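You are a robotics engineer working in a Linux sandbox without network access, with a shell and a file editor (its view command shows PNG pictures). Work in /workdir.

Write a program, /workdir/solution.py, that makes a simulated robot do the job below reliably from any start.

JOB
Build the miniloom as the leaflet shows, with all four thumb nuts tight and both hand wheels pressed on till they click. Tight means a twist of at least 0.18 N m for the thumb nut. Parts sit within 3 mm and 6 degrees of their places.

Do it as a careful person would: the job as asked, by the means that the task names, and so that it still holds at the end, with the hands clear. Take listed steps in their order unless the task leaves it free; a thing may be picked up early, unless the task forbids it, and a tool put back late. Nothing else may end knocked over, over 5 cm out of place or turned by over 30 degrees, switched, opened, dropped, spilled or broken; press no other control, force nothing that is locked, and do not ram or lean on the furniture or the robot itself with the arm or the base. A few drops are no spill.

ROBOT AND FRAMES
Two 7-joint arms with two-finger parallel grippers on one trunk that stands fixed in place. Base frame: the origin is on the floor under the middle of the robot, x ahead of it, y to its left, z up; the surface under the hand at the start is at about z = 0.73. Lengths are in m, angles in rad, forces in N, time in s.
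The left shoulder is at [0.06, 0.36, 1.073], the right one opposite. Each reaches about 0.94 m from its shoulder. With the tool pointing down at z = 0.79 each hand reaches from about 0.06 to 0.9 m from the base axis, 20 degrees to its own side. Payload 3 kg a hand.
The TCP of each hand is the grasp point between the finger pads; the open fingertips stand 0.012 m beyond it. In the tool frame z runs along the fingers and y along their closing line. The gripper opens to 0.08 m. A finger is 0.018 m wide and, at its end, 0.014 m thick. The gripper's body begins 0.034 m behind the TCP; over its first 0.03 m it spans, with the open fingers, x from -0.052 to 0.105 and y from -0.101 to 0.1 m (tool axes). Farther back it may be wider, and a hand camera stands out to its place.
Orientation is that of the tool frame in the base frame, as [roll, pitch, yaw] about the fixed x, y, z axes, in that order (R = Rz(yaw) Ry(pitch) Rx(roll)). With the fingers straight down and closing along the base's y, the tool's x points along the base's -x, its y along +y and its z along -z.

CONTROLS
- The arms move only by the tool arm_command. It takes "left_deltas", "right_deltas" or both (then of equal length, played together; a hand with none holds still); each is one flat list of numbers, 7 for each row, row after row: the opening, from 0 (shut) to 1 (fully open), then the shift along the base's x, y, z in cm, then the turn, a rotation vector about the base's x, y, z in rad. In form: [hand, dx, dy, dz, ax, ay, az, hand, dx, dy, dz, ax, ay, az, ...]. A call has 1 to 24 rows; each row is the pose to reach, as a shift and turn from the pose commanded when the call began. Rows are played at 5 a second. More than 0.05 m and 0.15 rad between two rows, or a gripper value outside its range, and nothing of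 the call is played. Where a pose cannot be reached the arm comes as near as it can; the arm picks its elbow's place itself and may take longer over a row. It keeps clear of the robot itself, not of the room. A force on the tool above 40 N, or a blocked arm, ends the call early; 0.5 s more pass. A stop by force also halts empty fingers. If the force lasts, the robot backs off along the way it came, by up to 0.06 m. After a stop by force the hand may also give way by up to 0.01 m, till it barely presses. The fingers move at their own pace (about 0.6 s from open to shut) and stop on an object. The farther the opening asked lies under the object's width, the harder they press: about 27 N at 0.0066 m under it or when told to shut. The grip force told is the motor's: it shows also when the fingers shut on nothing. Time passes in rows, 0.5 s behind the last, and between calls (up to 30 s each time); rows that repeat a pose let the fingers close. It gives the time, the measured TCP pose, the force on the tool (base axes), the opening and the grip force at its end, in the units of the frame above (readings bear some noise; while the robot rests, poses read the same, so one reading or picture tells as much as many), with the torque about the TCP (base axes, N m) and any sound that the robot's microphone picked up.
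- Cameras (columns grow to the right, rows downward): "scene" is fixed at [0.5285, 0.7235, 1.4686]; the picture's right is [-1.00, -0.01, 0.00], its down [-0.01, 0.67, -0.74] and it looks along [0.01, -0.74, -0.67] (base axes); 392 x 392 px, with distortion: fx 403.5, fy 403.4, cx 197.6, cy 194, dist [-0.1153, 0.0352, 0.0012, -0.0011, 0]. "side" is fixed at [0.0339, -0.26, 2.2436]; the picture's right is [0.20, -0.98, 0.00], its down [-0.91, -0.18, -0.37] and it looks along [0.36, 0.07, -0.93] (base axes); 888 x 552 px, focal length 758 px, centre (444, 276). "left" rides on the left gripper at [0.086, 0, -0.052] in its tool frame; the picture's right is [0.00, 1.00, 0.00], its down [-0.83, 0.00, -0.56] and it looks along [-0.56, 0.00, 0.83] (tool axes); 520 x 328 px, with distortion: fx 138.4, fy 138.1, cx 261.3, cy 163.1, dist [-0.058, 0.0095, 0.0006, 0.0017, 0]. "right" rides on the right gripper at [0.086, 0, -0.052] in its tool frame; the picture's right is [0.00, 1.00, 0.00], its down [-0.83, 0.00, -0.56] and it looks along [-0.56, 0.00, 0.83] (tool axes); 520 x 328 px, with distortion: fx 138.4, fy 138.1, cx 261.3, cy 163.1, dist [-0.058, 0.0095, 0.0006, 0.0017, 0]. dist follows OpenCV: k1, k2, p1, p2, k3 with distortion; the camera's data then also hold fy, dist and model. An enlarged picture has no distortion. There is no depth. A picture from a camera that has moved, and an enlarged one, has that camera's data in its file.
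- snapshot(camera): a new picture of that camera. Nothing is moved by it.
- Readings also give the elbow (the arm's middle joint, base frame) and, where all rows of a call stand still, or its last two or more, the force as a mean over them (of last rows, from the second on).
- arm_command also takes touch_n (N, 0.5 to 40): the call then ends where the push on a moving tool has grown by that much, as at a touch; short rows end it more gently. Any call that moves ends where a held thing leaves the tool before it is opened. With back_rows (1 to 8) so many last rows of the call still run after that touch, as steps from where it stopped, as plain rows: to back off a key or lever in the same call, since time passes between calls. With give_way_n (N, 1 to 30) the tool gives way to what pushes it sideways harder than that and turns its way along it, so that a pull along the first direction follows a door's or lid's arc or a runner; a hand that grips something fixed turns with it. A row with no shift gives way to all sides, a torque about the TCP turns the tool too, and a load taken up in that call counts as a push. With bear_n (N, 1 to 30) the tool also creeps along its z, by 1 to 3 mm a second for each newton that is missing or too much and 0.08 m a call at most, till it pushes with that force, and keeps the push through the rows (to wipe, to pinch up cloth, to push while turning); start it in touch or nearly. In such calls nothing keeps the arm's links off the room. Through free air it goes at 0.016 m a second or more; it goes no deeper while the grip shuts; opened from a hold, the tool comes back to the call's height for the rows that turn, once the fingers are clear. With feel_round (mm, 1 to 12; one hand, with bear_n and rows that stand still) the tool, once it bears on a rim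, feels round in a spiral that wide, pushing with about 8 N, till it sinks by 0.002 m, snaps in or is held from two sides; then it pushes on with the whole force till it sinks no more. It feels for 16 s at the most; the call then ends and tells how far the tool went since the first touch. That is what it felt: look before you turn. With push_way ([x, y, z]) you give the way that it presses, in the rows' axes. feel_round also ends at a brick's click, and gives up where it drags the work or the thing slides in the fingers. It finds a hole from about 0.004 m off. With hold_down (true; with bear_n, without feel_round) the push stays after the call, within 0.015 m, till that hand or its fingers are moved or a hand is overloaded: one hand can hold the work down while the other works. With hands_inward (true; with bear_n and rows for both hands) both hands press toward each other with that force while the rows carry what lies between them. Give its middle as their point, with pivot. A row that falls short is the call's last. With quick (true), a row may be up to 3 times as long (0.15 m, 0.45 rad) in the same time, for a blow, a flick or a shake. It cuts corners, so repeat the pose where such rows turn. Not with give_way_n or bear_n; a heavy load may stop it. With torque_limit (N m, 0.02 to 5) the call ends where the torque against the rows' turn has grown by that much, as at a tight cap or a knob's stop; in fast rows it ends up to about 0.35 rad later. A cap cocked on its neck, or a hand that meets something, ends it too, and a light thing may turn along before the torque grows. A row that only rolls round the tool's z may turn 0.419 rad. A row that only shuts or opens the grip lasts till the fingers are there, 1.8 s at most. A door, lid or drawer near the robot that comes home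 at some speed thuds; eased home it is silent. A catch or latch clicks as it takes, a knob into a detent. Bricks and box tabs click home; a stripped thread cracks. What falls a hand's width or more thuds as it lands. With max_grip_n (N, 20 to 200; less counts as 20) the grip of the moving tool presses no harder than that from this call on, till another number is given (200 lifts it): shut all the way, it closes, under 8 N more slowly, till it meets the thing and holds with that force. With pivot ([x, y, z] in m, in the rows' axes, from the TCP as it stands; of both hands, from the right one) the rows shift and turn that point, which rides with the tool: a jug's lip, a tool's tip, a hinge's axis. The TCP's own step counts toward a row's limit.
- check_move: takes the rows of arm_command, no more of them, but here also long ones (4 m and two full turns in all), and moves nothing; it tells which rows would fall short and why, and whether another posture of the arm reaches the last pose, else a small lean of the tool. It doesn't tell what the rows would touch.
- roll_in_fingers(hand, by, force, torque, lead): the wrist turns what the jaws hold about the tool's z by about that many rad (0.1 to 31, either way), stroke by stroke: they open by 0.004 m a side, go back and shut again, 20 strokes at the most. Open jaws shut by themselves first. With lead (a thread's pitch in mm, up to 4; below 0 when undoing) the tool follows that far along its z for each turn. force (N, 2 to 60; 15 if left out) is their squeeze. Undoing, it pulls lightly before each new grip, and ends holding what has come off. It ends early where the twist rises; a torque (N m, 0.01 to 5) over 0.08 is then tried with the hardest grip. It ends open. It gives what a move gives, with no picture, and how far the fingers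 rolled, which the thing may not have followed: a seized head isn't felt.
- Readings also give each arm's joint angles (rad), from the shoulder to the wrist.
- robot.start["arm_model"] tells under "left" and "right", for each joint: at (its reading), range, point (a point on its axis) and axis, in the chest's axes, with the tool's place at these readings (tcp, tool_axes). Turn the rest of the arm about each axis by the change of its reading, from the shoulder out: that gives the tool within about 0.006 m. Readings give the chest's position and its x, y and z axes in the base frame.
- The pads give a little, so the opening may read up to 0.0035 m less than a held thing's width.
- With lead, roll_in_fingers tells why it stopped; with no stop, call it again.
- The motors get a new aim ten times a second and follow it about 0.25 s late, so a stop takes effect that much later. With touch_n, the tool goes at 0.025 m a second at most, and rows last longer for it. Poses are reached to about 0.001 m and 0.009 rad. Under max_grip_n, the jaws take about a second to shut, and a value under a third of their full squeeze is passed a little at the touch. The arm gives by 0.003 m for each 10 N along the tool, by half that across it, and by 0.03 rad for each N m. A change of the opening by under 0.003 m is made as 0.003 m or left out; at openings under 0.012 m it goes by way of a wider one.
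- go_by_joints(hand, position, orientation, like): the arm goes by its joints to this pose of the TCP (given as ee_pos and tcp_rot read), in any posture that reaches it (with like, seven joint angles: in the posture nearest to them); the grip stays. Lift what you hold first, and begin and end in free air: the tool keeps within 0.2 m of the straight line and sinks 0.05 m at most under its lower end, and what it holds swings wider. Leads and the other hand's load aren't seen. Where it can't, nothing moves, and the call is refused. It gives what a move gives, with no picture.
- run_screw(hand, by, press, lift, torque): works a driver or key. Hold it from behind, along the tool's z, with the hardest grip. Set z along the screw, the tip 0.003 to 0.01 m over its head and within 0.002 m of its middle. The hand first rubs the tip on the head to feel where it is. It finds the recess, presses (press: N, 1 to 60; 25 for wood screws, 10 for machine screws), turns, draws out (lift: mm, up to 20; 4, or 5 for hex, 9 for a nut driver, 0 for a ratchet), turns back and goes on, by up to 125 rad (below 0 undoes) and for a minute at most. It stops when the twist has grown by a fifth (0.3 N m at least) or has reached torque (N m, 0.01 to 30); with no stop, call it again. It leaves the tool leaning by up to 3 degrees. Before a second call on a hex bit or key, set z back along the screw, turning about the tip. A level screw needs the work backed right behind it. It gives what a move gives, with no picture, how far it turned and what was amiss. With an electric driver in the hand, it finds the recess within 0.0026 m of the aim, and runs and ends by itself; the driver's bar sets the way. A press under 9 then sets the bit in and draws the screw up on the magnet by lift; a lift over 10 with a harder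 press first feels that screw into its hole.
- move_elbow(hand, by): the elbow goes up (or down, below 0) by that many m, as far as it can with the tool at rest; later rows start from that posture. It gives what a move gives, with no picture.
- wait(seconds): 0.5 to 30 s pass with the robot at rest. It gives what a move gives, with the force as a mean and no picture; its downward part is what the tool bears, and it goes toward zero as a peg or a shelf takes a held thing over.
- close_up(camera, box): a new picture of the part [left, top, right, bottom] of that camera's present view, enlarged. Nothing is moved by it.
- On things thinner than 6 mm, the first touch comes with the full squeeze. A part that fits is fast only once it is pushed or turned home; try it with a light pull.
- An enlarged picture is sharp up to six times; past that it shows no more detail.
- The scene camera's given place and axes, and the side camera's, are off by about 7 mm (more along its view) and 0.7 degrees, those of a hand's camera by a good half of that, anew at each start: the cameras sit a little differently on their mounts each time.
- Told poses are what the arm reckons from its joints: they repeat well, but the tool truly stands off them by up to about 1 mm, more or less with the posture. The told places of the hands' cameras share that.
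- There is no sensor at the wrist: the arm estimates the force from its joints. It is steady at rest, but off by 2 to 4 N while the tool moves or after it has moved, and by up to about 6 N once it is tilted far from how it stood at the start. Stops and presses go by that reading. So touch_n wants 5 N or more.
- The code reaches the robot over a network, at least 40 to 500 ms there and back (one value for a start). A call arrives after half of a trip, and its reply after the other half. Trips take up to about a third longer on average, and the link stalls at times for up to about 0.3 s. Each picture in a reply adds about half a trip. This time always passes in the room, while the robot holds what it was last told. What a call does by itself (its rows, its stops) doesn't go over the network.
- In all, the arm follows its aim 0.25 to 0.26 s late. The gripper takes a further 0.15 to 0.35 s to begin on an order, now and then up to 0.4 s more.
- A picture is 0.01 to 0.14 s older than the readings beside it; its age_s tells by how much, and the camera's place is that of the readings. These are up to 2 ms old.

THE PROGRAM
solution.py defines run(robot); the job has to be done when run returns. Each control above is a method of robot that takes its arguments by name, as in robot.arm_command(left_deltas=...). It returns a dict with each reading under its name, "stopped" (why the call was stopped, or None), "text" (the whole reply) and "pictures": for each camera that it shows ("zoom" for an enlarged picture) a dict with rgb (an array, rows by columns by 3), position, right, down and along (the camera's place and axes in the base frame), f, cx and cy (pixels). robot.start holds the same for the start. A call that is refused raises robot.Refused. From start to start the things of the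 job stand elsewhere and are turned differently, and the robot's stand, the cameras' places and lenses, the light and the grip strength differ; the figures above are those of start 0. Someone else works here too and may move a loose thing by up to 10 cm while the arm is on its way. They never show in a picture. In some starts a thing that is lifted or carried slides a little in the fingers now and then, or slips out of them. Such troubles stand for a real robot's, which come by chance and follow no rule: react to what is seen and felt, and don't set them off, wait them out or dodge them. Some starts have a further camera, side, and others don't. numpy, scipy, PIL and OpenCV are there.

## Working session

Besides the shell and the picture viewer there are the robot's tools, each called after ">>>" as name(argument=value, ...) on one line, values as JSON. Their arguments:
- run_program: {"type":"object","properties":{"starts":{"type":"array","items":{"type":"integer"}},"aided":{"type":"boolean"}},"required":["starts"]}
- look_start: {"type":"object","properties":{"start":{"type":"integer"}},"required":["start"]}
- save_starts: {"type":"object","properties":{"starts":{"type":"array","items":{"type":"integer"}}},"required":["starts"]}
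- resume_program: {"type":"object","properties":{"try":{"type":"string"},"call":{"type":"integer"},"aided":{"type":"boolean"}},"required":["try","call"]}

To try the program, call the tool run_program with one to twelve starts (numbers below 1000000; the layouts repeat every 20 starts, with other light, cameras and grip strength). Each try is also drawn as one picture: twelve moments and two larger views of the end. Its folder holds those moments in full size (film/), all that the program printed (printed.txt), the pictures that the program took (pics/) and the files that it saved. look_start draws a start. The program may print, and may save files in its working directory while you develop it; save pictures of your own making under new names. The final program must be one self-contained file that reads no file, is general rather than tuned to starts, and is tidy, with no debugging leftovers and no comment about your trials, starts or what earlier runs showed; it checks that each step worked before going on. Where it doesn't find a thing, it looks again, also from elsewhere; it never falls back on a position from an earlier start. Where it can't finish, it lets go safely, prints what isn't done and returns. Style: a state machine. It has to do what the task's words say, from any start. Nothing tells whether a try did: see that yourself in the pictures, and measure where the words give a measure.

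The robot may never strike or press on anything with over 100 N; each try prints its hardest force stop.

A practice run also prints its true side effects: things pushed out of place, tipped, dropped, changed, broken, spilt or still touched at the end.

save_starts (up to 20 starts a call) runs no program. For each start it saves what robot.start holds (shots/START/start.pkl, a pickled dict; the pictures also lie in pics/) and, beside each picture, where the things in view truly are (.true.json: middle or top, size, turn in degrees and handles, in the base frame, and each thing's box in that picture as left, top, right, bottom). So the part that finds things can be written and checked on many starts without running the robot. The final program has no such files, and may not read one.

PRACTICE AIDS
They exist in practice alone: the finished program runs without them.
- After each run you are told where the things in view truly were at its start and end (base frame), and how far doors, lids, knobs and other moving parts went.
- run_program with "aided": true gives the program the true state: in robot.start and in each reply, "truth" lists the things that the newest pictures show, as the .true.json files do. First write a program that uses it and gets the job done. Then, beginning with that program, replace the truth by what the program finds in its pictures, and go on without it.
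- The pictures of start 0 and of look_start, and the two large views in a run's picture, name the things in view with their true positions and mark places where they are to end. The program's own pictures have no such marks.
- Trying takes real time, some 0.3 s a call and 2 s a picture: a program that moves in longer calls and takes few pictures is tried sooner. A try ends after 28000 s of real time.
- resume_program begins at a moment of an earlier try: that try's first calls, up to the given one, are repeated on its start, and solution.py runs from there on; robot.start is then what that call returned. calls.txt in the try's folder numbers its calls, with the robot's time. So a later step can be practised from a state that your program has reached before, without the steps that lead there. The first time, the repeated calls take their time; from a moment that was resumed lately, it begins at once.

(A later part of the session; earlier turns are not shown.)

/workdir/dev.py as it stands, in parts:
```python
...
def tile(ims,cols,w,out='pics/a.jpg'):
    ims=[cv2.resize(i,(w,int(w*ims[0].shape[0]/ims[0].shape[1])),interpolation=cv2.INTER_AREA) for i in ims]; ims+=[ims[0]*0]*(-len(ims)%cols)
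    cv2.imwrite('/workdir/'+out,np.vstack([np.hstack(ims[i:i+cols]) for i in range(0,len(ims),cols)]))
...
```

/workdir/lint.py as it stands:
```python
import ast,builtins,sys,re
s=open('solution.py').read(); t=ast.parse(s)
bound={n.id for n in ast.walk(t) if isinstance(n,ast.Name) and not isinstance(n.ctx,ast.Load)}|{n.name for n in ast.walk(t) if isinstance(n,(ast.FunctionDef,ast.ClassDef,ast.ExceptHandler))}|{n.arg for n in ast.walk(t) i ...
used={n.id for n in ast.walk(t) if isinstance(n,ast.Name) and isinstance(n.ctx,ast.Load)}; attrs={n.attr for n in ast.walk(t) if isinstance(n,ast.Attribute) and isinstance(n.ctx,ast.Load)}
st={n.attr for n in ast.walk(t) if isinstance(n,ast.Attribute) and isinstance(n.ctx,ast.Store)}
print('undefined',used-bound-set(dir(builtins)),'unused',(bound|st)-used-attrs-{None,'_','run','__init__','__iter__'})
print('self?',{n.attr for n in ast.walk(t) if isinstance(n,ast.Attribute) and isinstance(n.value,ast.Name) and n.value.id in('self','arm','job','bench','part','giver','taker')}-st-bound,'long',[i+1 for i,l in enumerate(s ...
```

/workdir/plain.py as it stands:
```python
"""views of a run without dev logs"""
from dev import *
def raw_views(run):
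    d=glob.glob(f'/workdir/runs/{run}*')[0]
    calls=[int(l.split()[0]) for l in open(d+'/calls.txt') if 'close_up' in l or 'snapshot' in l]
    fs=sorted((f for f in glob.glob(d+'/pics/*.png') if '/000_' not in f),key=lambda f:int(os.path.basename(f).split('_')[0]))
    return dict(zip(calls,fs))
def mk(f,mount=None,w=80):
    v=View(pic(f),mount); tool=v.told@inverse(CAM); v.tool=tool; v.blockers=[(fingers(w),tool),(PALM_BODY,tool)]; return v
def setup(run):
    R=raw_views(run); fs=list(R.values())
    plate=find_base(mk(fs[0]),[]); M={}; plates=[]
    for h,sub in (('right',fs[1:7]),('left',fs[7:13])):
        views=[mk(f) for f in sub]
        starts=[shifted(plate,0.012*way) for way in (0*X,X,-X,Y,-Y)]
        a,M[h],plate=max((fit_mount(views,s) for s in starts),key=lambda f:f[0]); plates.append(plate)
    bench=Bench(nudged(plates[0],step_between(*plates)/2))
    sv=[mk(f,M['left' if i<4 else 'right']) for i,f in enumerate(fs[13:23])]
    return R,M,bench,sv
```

View /workdir/pics/fin0.jpg

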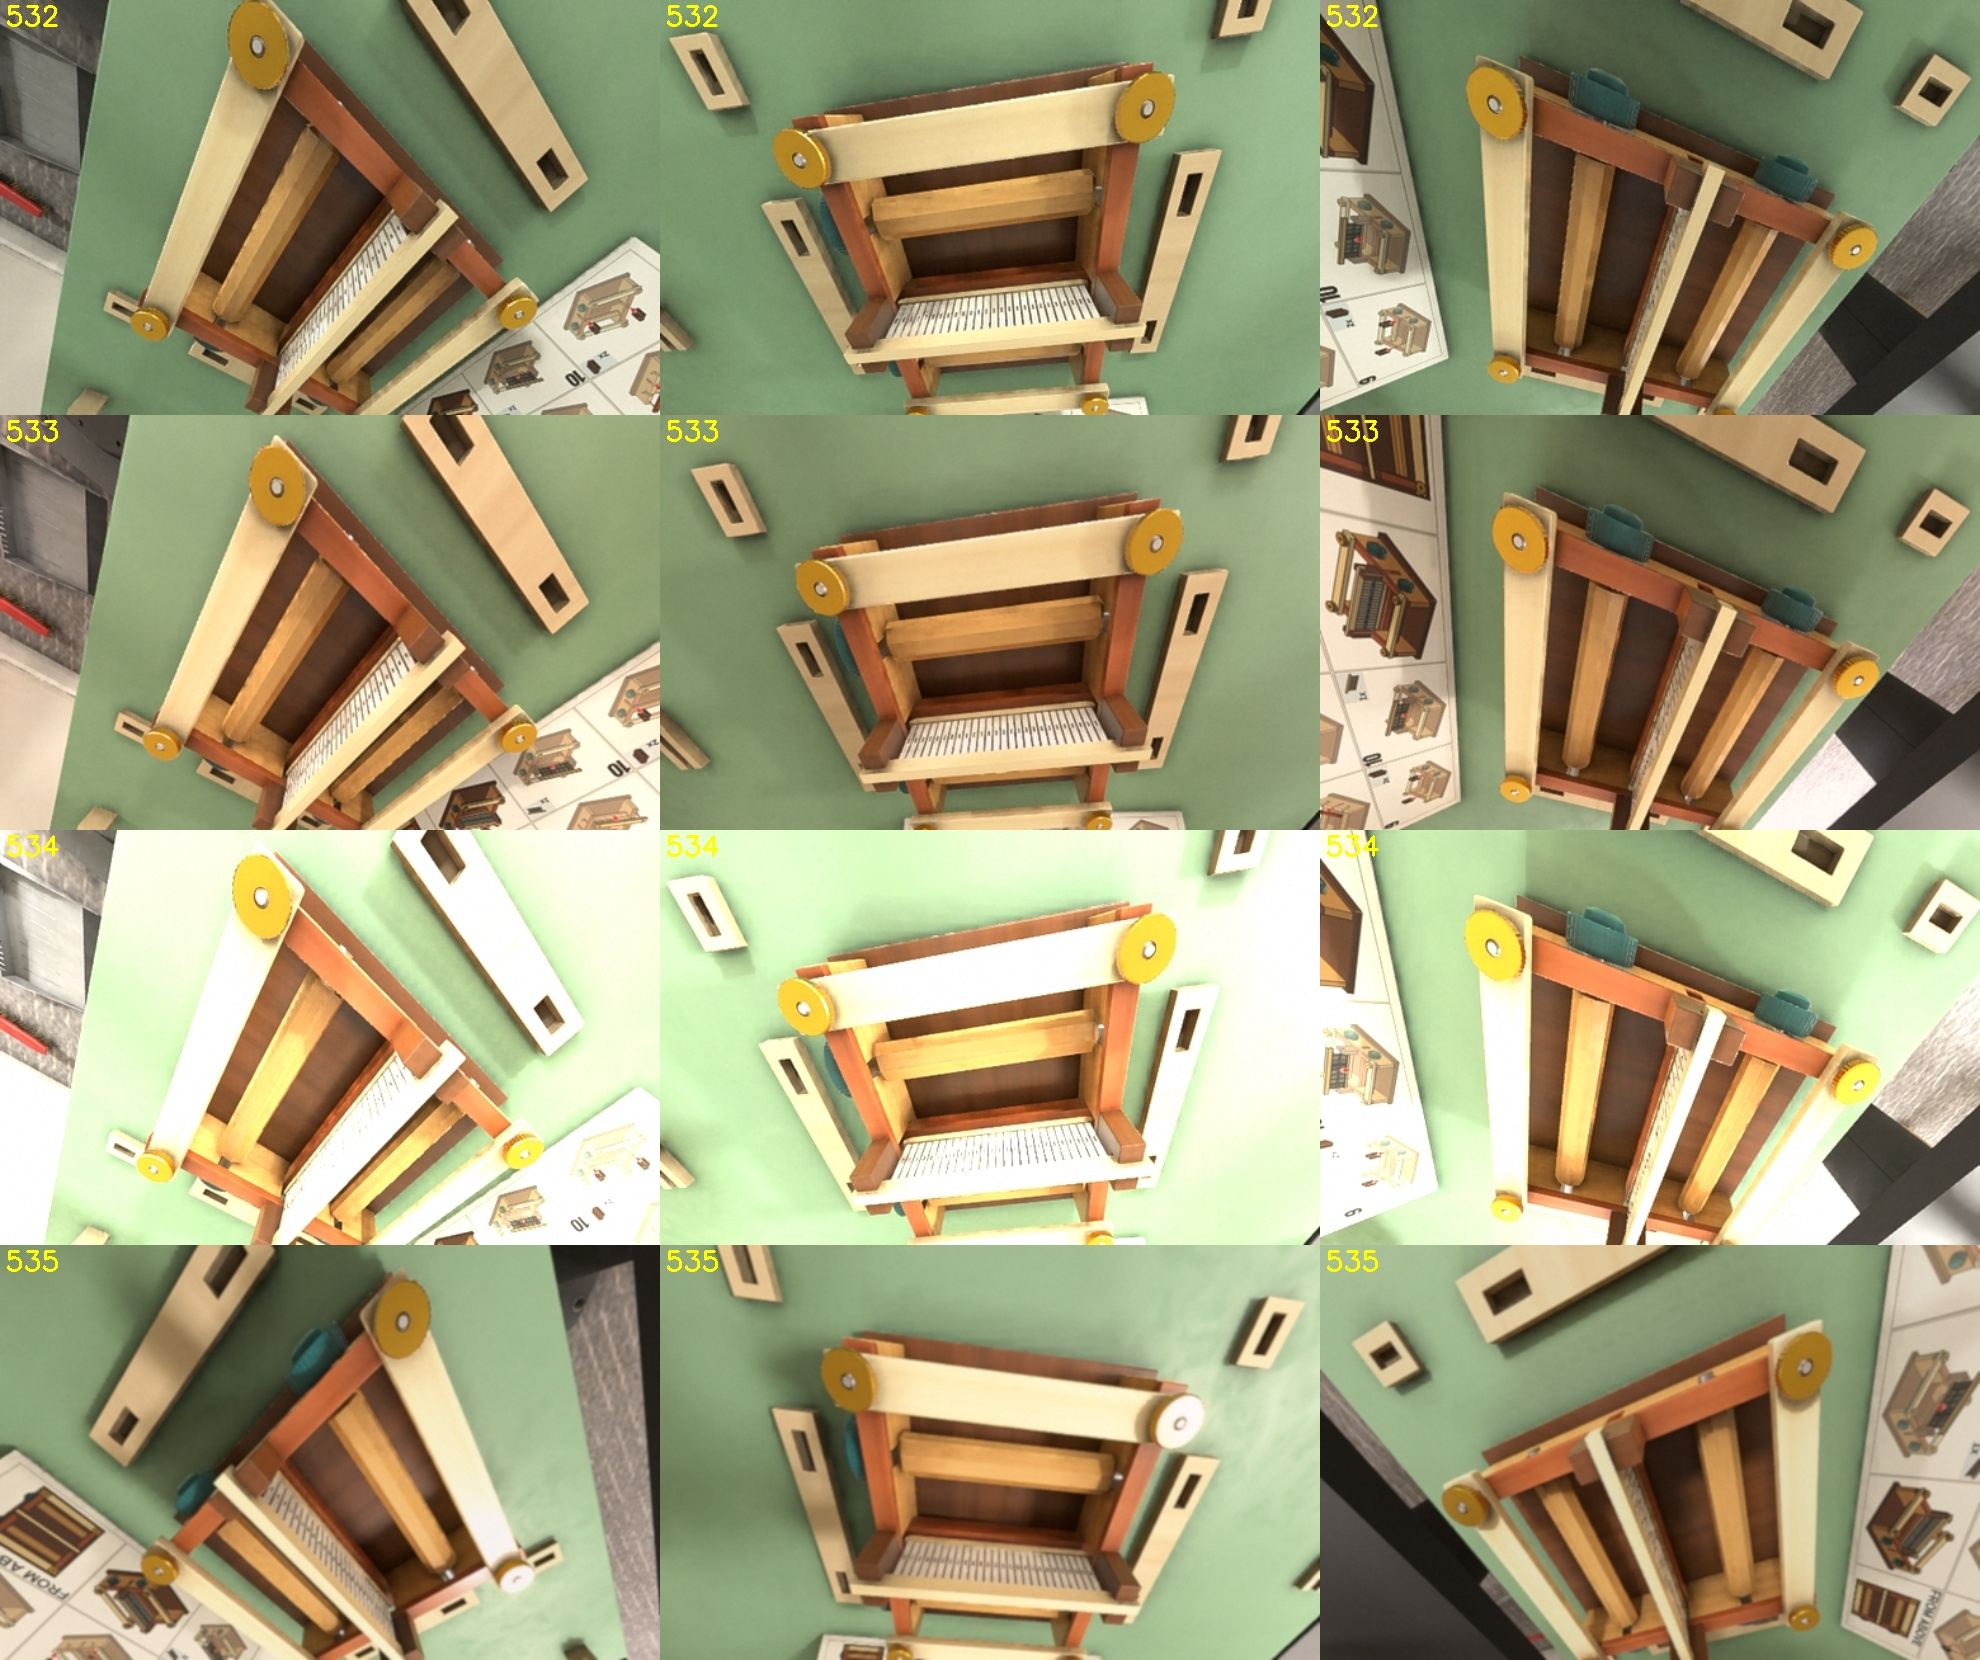

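View /workdir/pics/fin1.jpg

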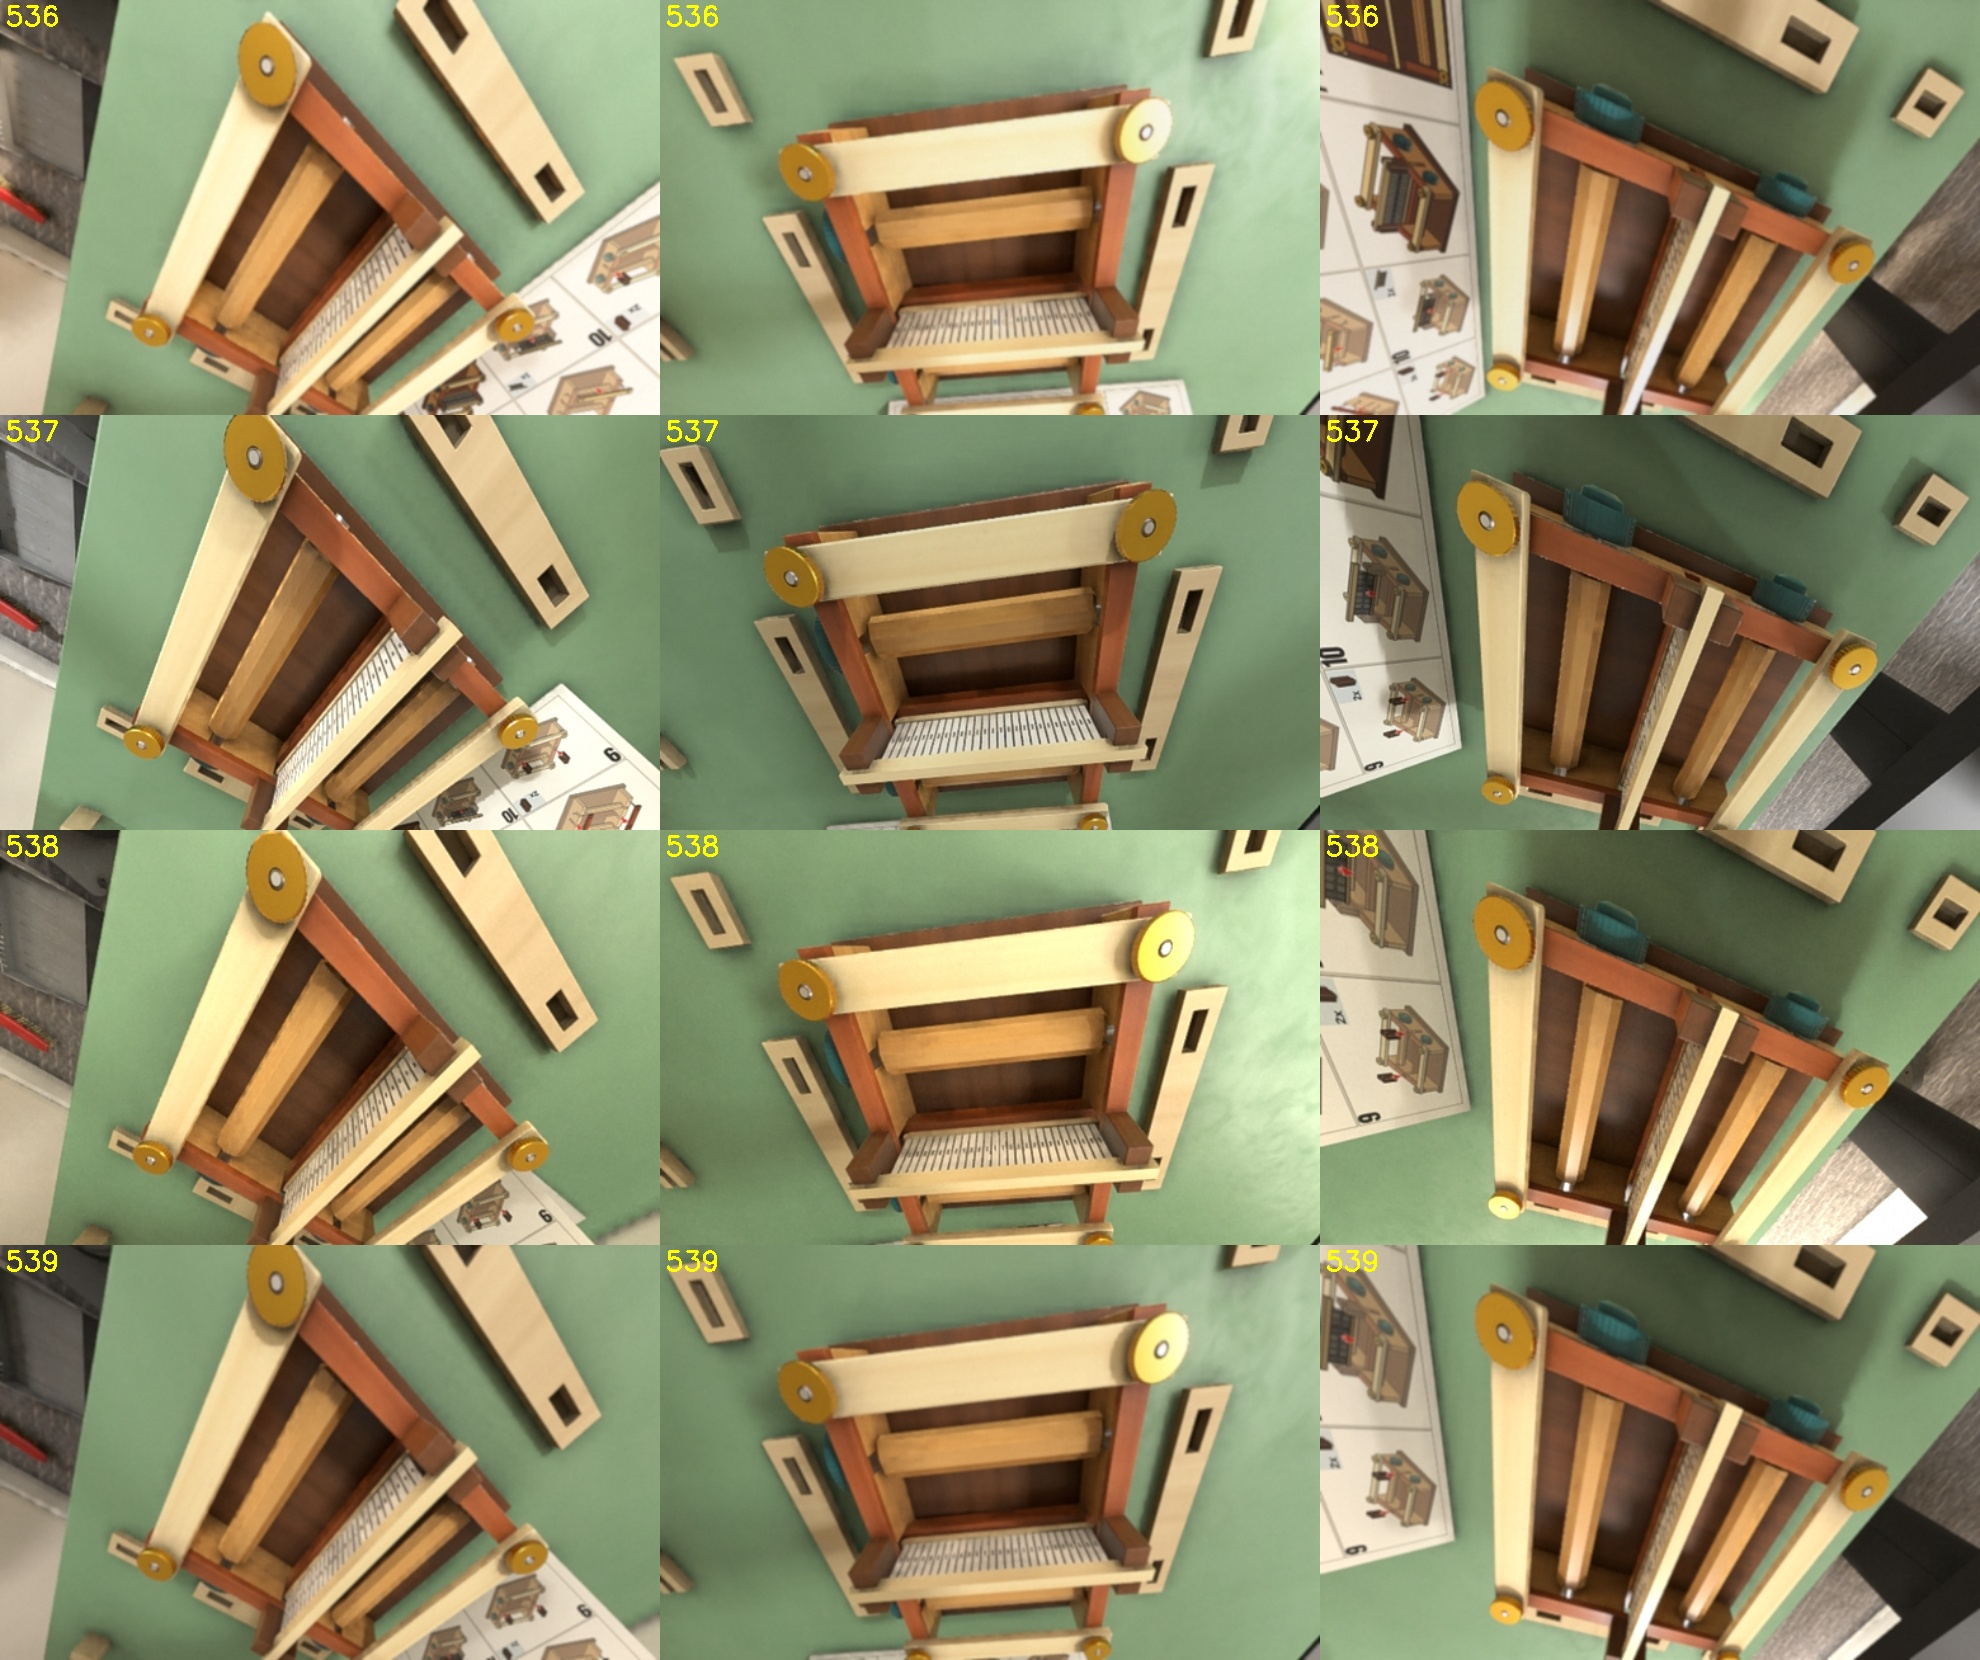

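View /workdir/pics/fin2.jpg

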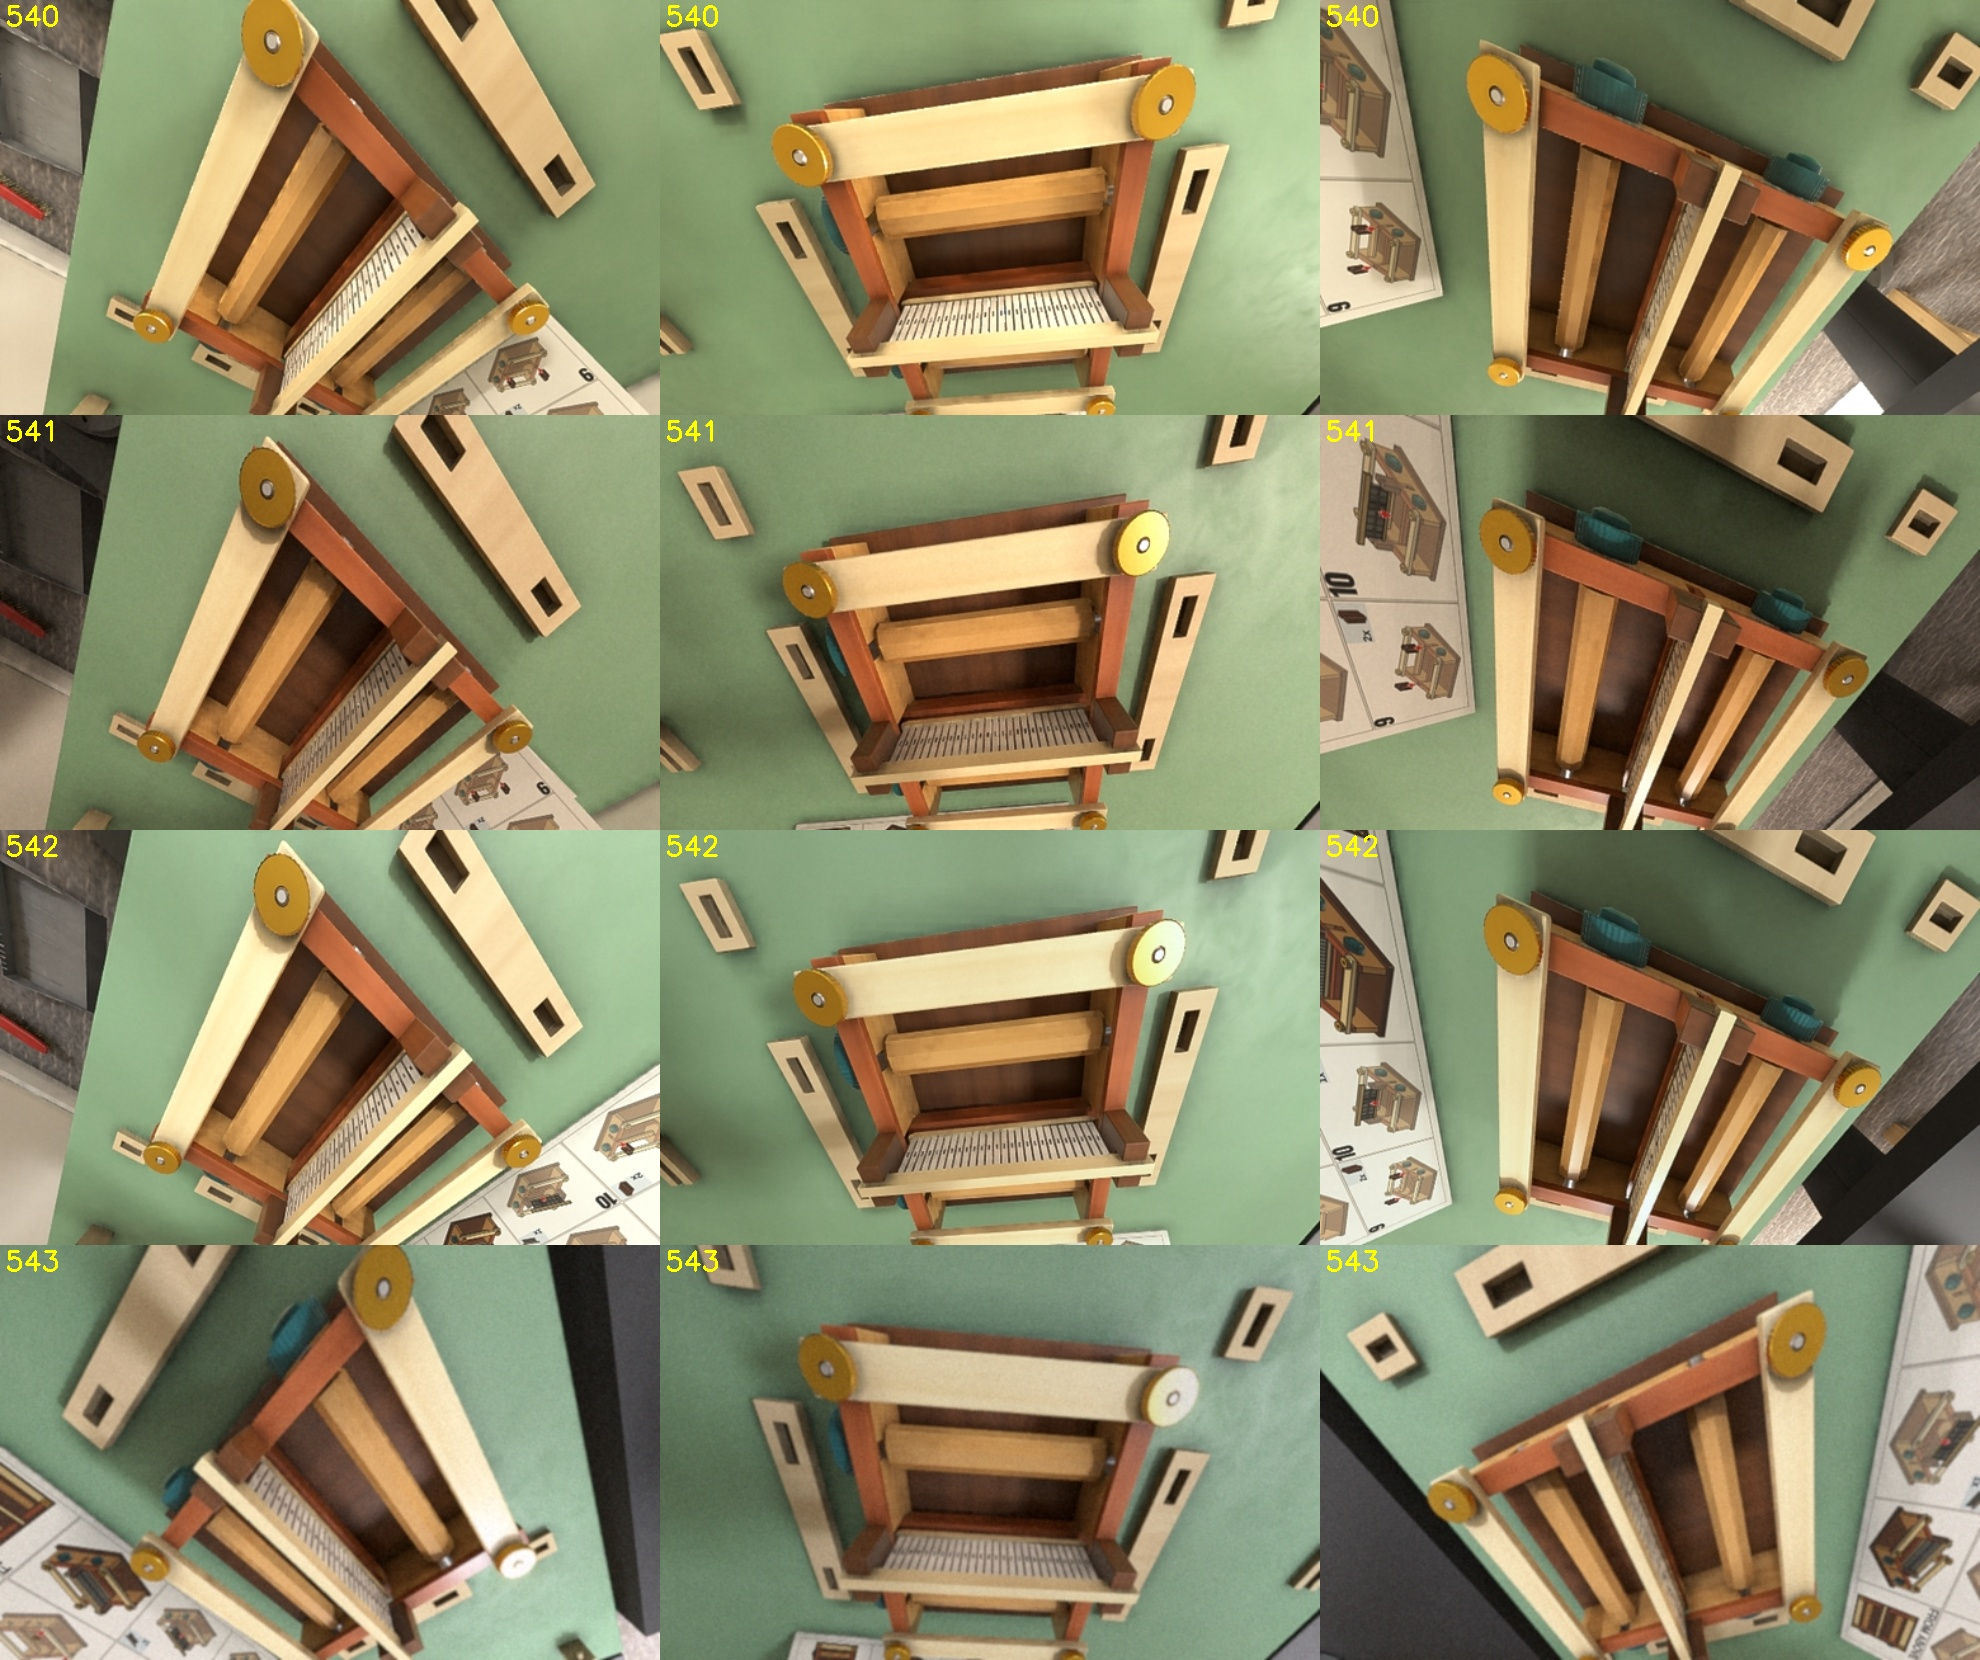

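```bash
cd /workdir && grep -v -E "s (arm_command|close_up|check_move)$" runs/061_start543/calls.txt | head -20; cat runs/061_start542/printed.txt; cat > /tmp/seq.py <<'E'
from plain import *
run,t0,t1,out=sys.argv[1],float(sys.argv[2]),float(sys.argv[3]),sys.argv[4]
d=glob.glob(f'/workdir/runs/{run}*')[0]
T={int(l.split()[0]):float(l.split()[1]) for l in open(d+'/calls.txt') if l[0].isdigit()}
R=raw_views(run); ims=[]
for n,f in R.items():
    if t0<=T[n]<=t1:
        im=cv2.resize(cv2.imread(f),(280,176)); cv2.putText(im,f'{n} {T[n]:.0f}',(3,14),0,.5,(0,255,255),1); ims.append(im)
print(len(ims)); tile(ims,7,280,out)
E
python3 /tmp/seq.py 061_start542 1230 1900 pics/a.jpg
```

```text
2 5.2 s go_by_joints
6 12.8 s go_by_joints
19 33.3 s move_elbow
20 34.6 s go_by_joints
22 41.2 s go_by_joints
31 54.2 s go_by_joints
36 61.7 s go_by_joints
45 74.3 s go_by_joints
47 80.1 s go_by_joints
56 91.4 s go_by_joints
79 142.8 s go_by_joints
133 254.2 s go_by_joints
154 292.1 s go_by_joints
161 307.9 s go_by_joints
172 327.5 s go_by_joints
183 348.5 s go_by_joints
227 431.1 s go_by_joints
254 473.4 s move_elbow
257 478.2 s go_by_joints
270 506.3 s go_by_joints
lift: stopped in row 5 (right hand): the held thing left the tool; the commanded pose is now the measured one
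grasp: the hand touched something over the keeper
press: the wheel does not click
grasp: the wheel is not in the fingers
hand_over: the other hand could not take the wheel
hand_over: the other hand could not take the wheel
hand_over: the other hand could not take the wheel
hand_over: the other hand could not take the wheel
hand_over: the other hand could not take the wheel
The miniloom is built.
44
```

View /workdir/pics/a.jpg

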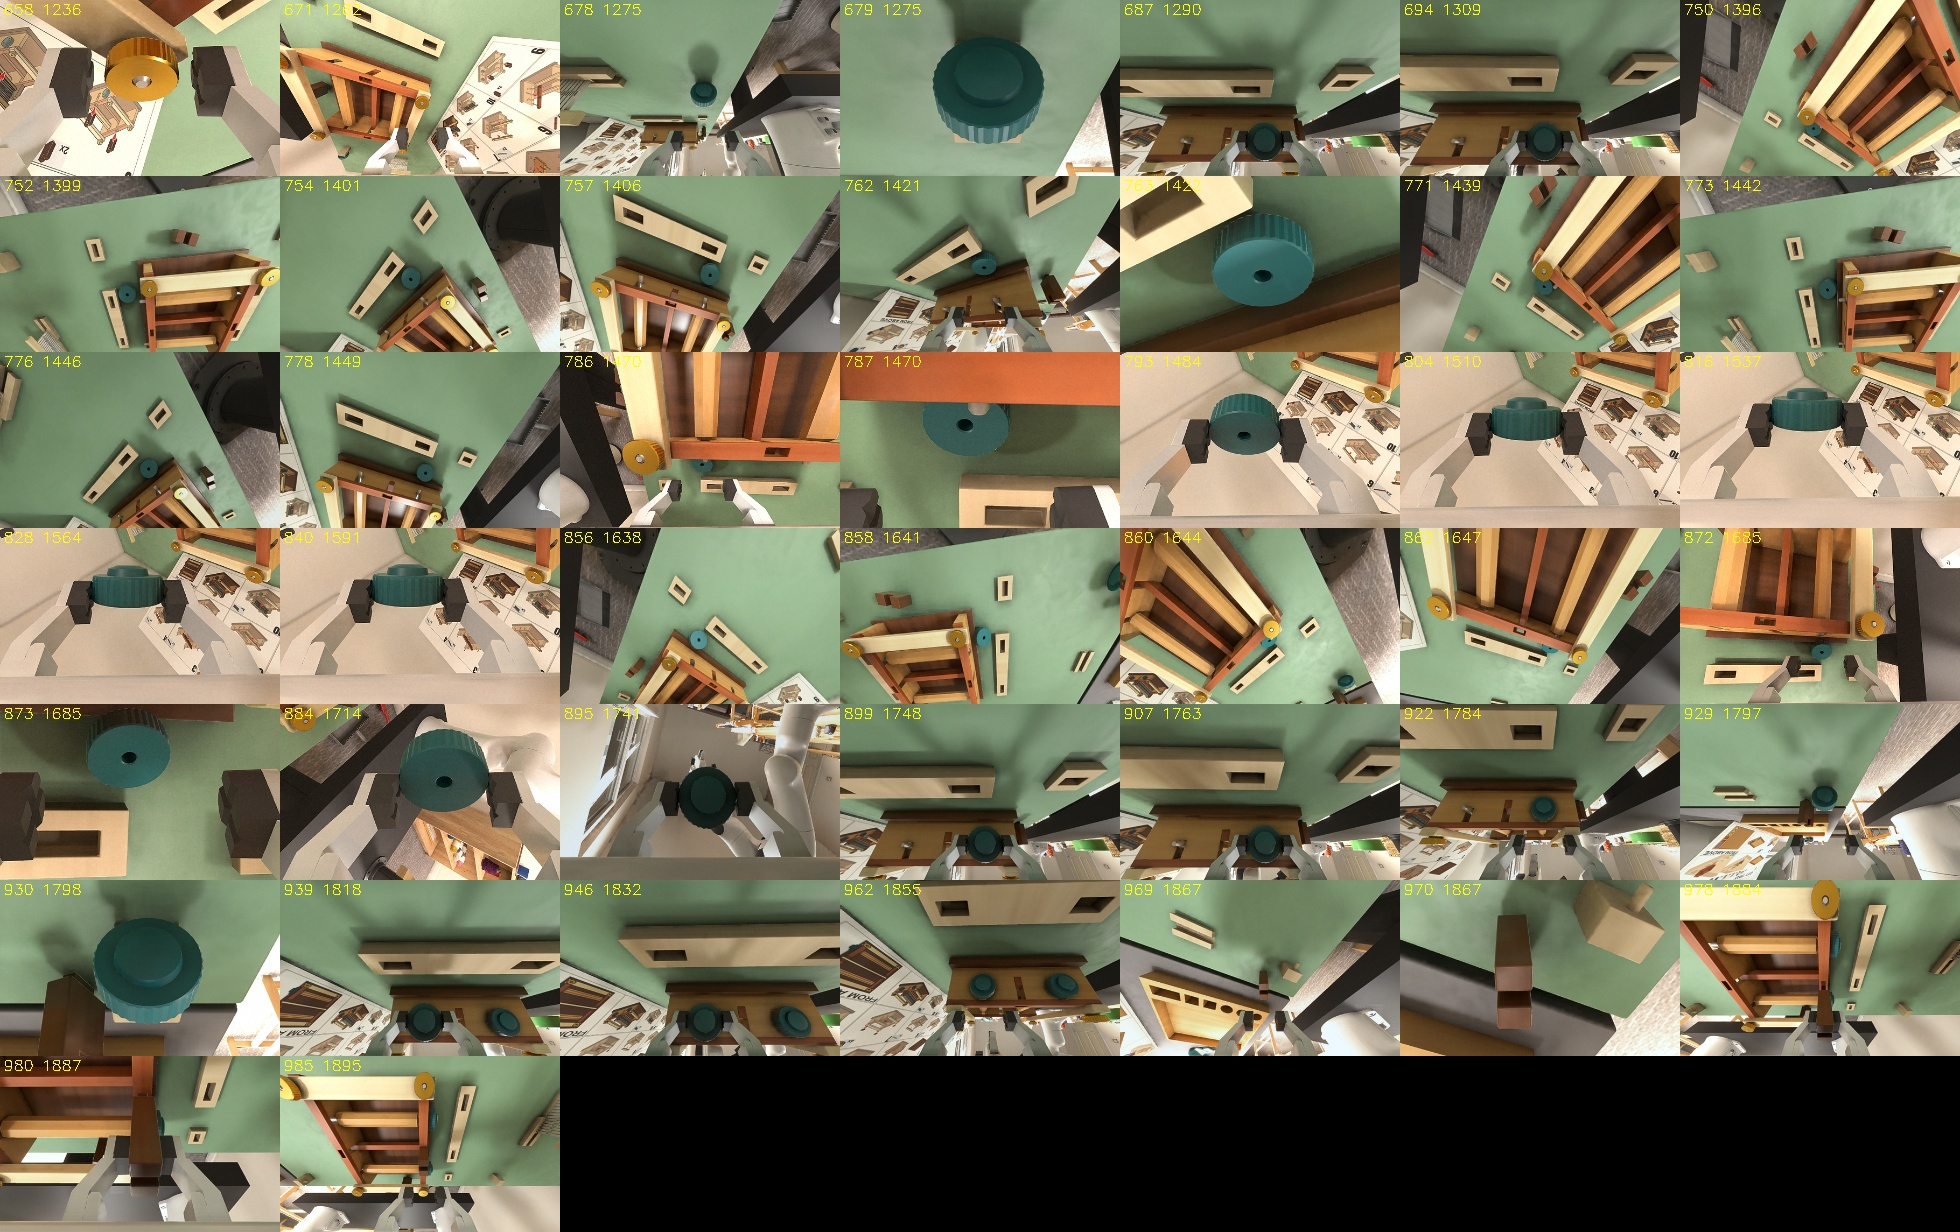

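```bash
cd /workdir && python3 - <<'E'
L=[l.split() for l in open('runs/061_start543/calls.txt') if l[0].isdigit()]
t=0; out=[]
for n,s,_,name in (l[:4] for l in L):
    out.append(f"{n}:{name[0] if name!='close_up' else 'PIC'}{float(s)-t:.1f}"); t=float(s)
print(' '.join(out[720:900]))
E
python3 /tmp/seq.py 061_start543 1380 1700 pics/a.jpg; head -3 runs/061_start543/calls.txt; cat runs/061_start543/printed.txt
```

```text
721:c0.0 722:a1.6 723:c0.2 724:c0.1 725:c0.1 726:a1.4 727:c0.2 728:c0.1 729:c0.1 730:a4.5 731:m0.9 732:a1.5 733:PIC0.1 734:PIC0.2 735:a3.4 736:a2.2 737:a1.8 738:a1.6 739:m1.9 740:a6.4 741:a1.3 742:m1.0 743:a2.4 744:PIC0.1 745:a4.2 746:g2.2 747:a1.2 748:a2.4 749:a6.2 750:a2.0 751:PIC0.0 752:a1.3 753:a2.4 754:a1.5 755:a1.3 756:a1.4 757:a1.4 758:a1.4 759:a1.8 760:a2.4 761:a1.8 762:a1.2 763:PIC0.1 764:m2.6 765:a4.0 766:g4.0 767:a4.1 768:g1.6 769:c0.2 770:c0.1 771:a4.2 772:c0.1 773:c0.4 774:c0.1 775:a5.4 776:a4.4 777:g1.5 778:a1.0 779:PIC0.0 780:a3.3 781:a2.2 782:a1.6 783:a2.6 784:a1.8 785:a2.4 786:PIC0.1 787:c0.3 788:c0.1 789:a4.4 790:a1.4 791:PIC0.1 792:PIC0.1 793:a3.7 794:a2.2 795:a1.8 796:a1.8 797:a4.2 798:a1.8 799:PIC0.1 800:a4.2 801:g1.9 802:a1.2 803:a2.2 804:a6.2 805:a1.8 806:PIC0.1 807:a1.1 808:a2.4 809:a1.2 810:a1.2 811:a1.1 812:a1.2 813:a1.2 814:a1.2 815:a1.2 816:a1.4 817:a1.8 818:a2.4 819:a2.2 820:a1.2 821:PIC0.1 822:a4.2 823:c0.1 824:c0.1 825:a3.3 826:g1.2 827:a1.4 828:PIC0.1 829:PIC0.2 830:a3.3 831:a2.2 832:a1.8 833:a1.8 834:a1.1 835:a1.6 836:a1.8 837:a5.1 838:a1.2 839:m1.6 840:g1.6 841:a2.8 842:m1.6 843:PIC0.1 844:a2.6 845:PIC0.2 846:a2.6 847:m1.3 848:PIC0.1 849:a3.0 850:m1.2 851:PIC0.1 852:a5.2 853:c0.2 854:c0.1 855:a5.3 856:a2.3 857:g5.4 858:a1.6 859:PIC0.1 860:PIC0.1 861:a3.2 862:a2.2 863:a1.8 864:a1.8 865:a5.0 866:a1.2 867:PIC0.1 868:a2.1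 869:PIC0.1 870:a1.1 871:a2.3 872:a1.8 873:a2.4 874:PIC0.1 875:a4.0 876:m1.6 877:g1.6 878:c0.1 879:c0.1 880:a4.4 881:g2.3 882:a1.4 883:PIC0.1 884:PIC0.2 885:a3.4 886:a2.2 887:a1.8 888:a1.8 889:a4.4 890:a1.2 891:PIC0.1 892:a2.1 893:PIC0.1 894:a1.1 895:a2.2 896:a1.8 897:a2.4 898:PIC0.1 899:c0.4 900:c0.1
29
1 3.4 s arm_command
2 5.2 s go_by_joints
3 7.5 s arm_command
grasp: the rail is not in the fingers
sight: stopped in row 3 (left hand): the held thing left the tool; the commanded pose is now the measured one
The miniloom is built.
```

View /workdir/pics/a.jpg

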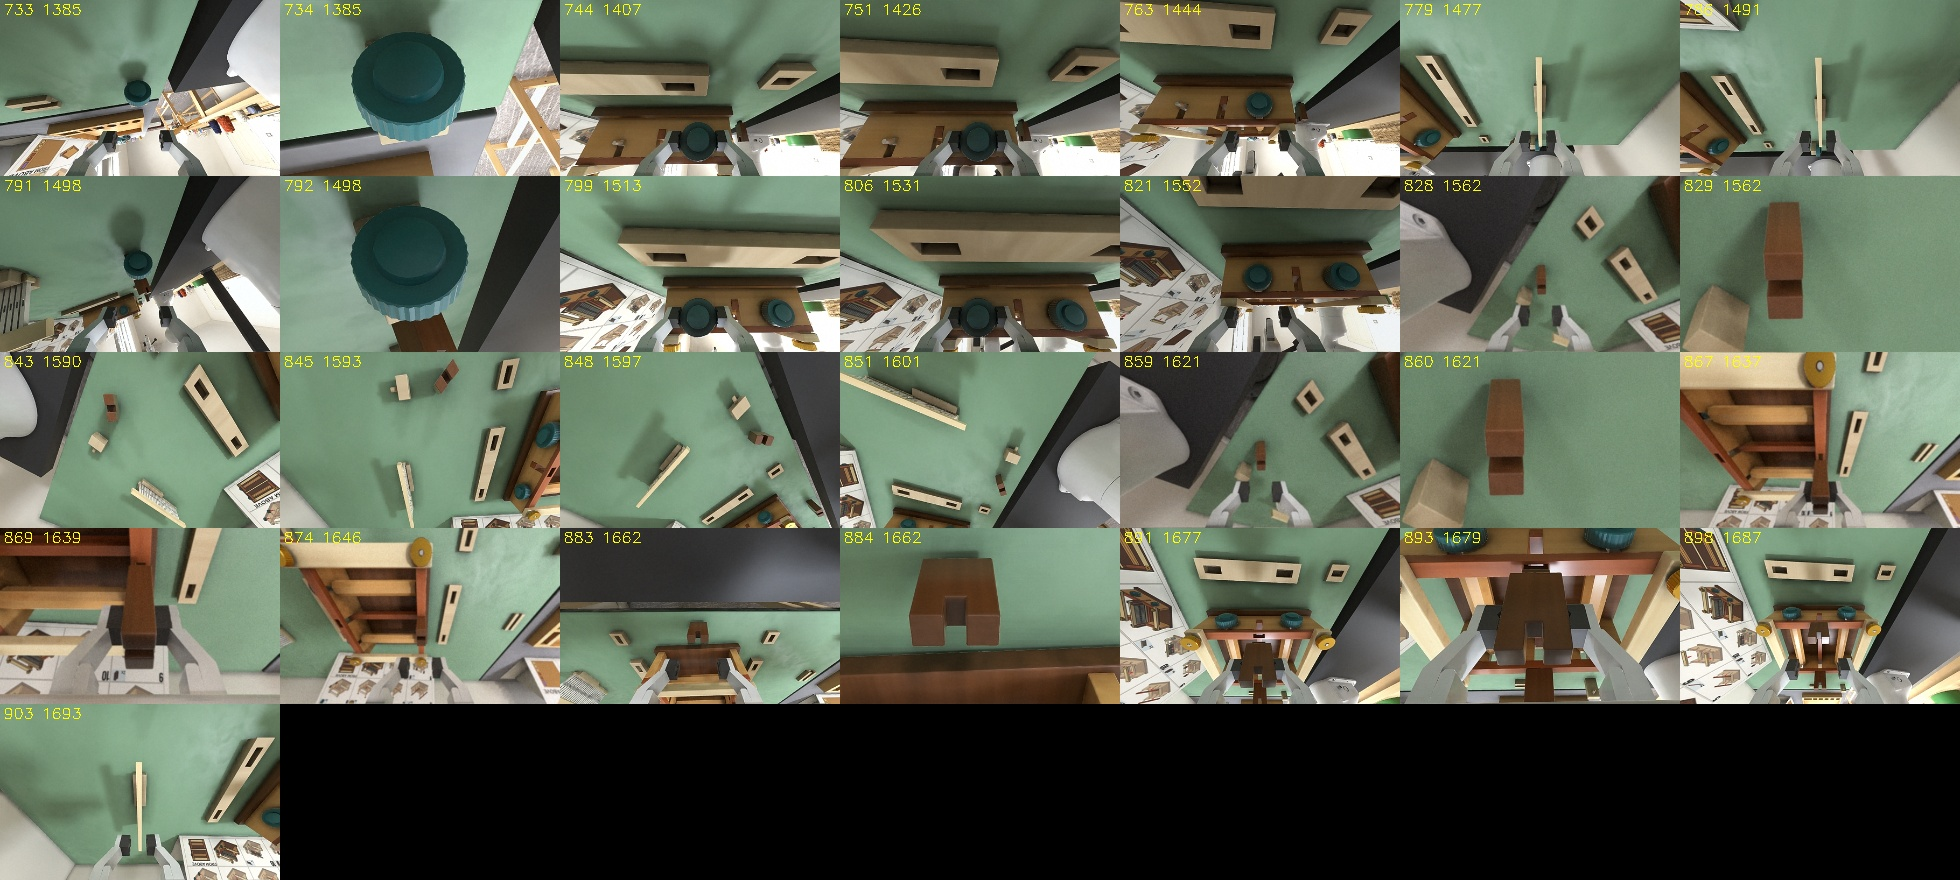

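```bash
cd /workdir && cmp solution.py runs/061_start543/solution.py && echo "identical to the version that ran"; grep -n -i -E "open\(|pickle|imwrite|imread|truth|DEV|debug|trial|start [0-9]|earlier run|TODO" solution.py; head -22 solution.py; grep -n "print(" solution.py; python3 lint.py
```

```text
identical to the version that ran
"""Builds the miniloom in the leaflet's order.

The kit is described by the shapes and colours of its parts. Their poses come from fitting those shapes to
the pictures of the hand cameras. A state machine (Builder, at the end) plans one transfer at a time, checks
each step by sight or by feel, and after a mishap finds the parts again and plans anew.
"""

import contextlib
import copy
import functools
import itertools

import cv2
import numpy as np
from scipy import ndimage
from scipy.spatial.transform import Rotation

MM = 0.001
X, Y, Z = np.eye(3)
ALONE = np.eye(4)


1669:            print(f'{state.__name__}: {mishap}')
2330:            print(f'check: the {part.kind} is not where it was put')
2340:            print('check: a block is no longer in its place')
2357:        print('; '.join(undone) or 'The miniloom is built.')
undefined set() unused set()
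self? set() long [] 2363
```

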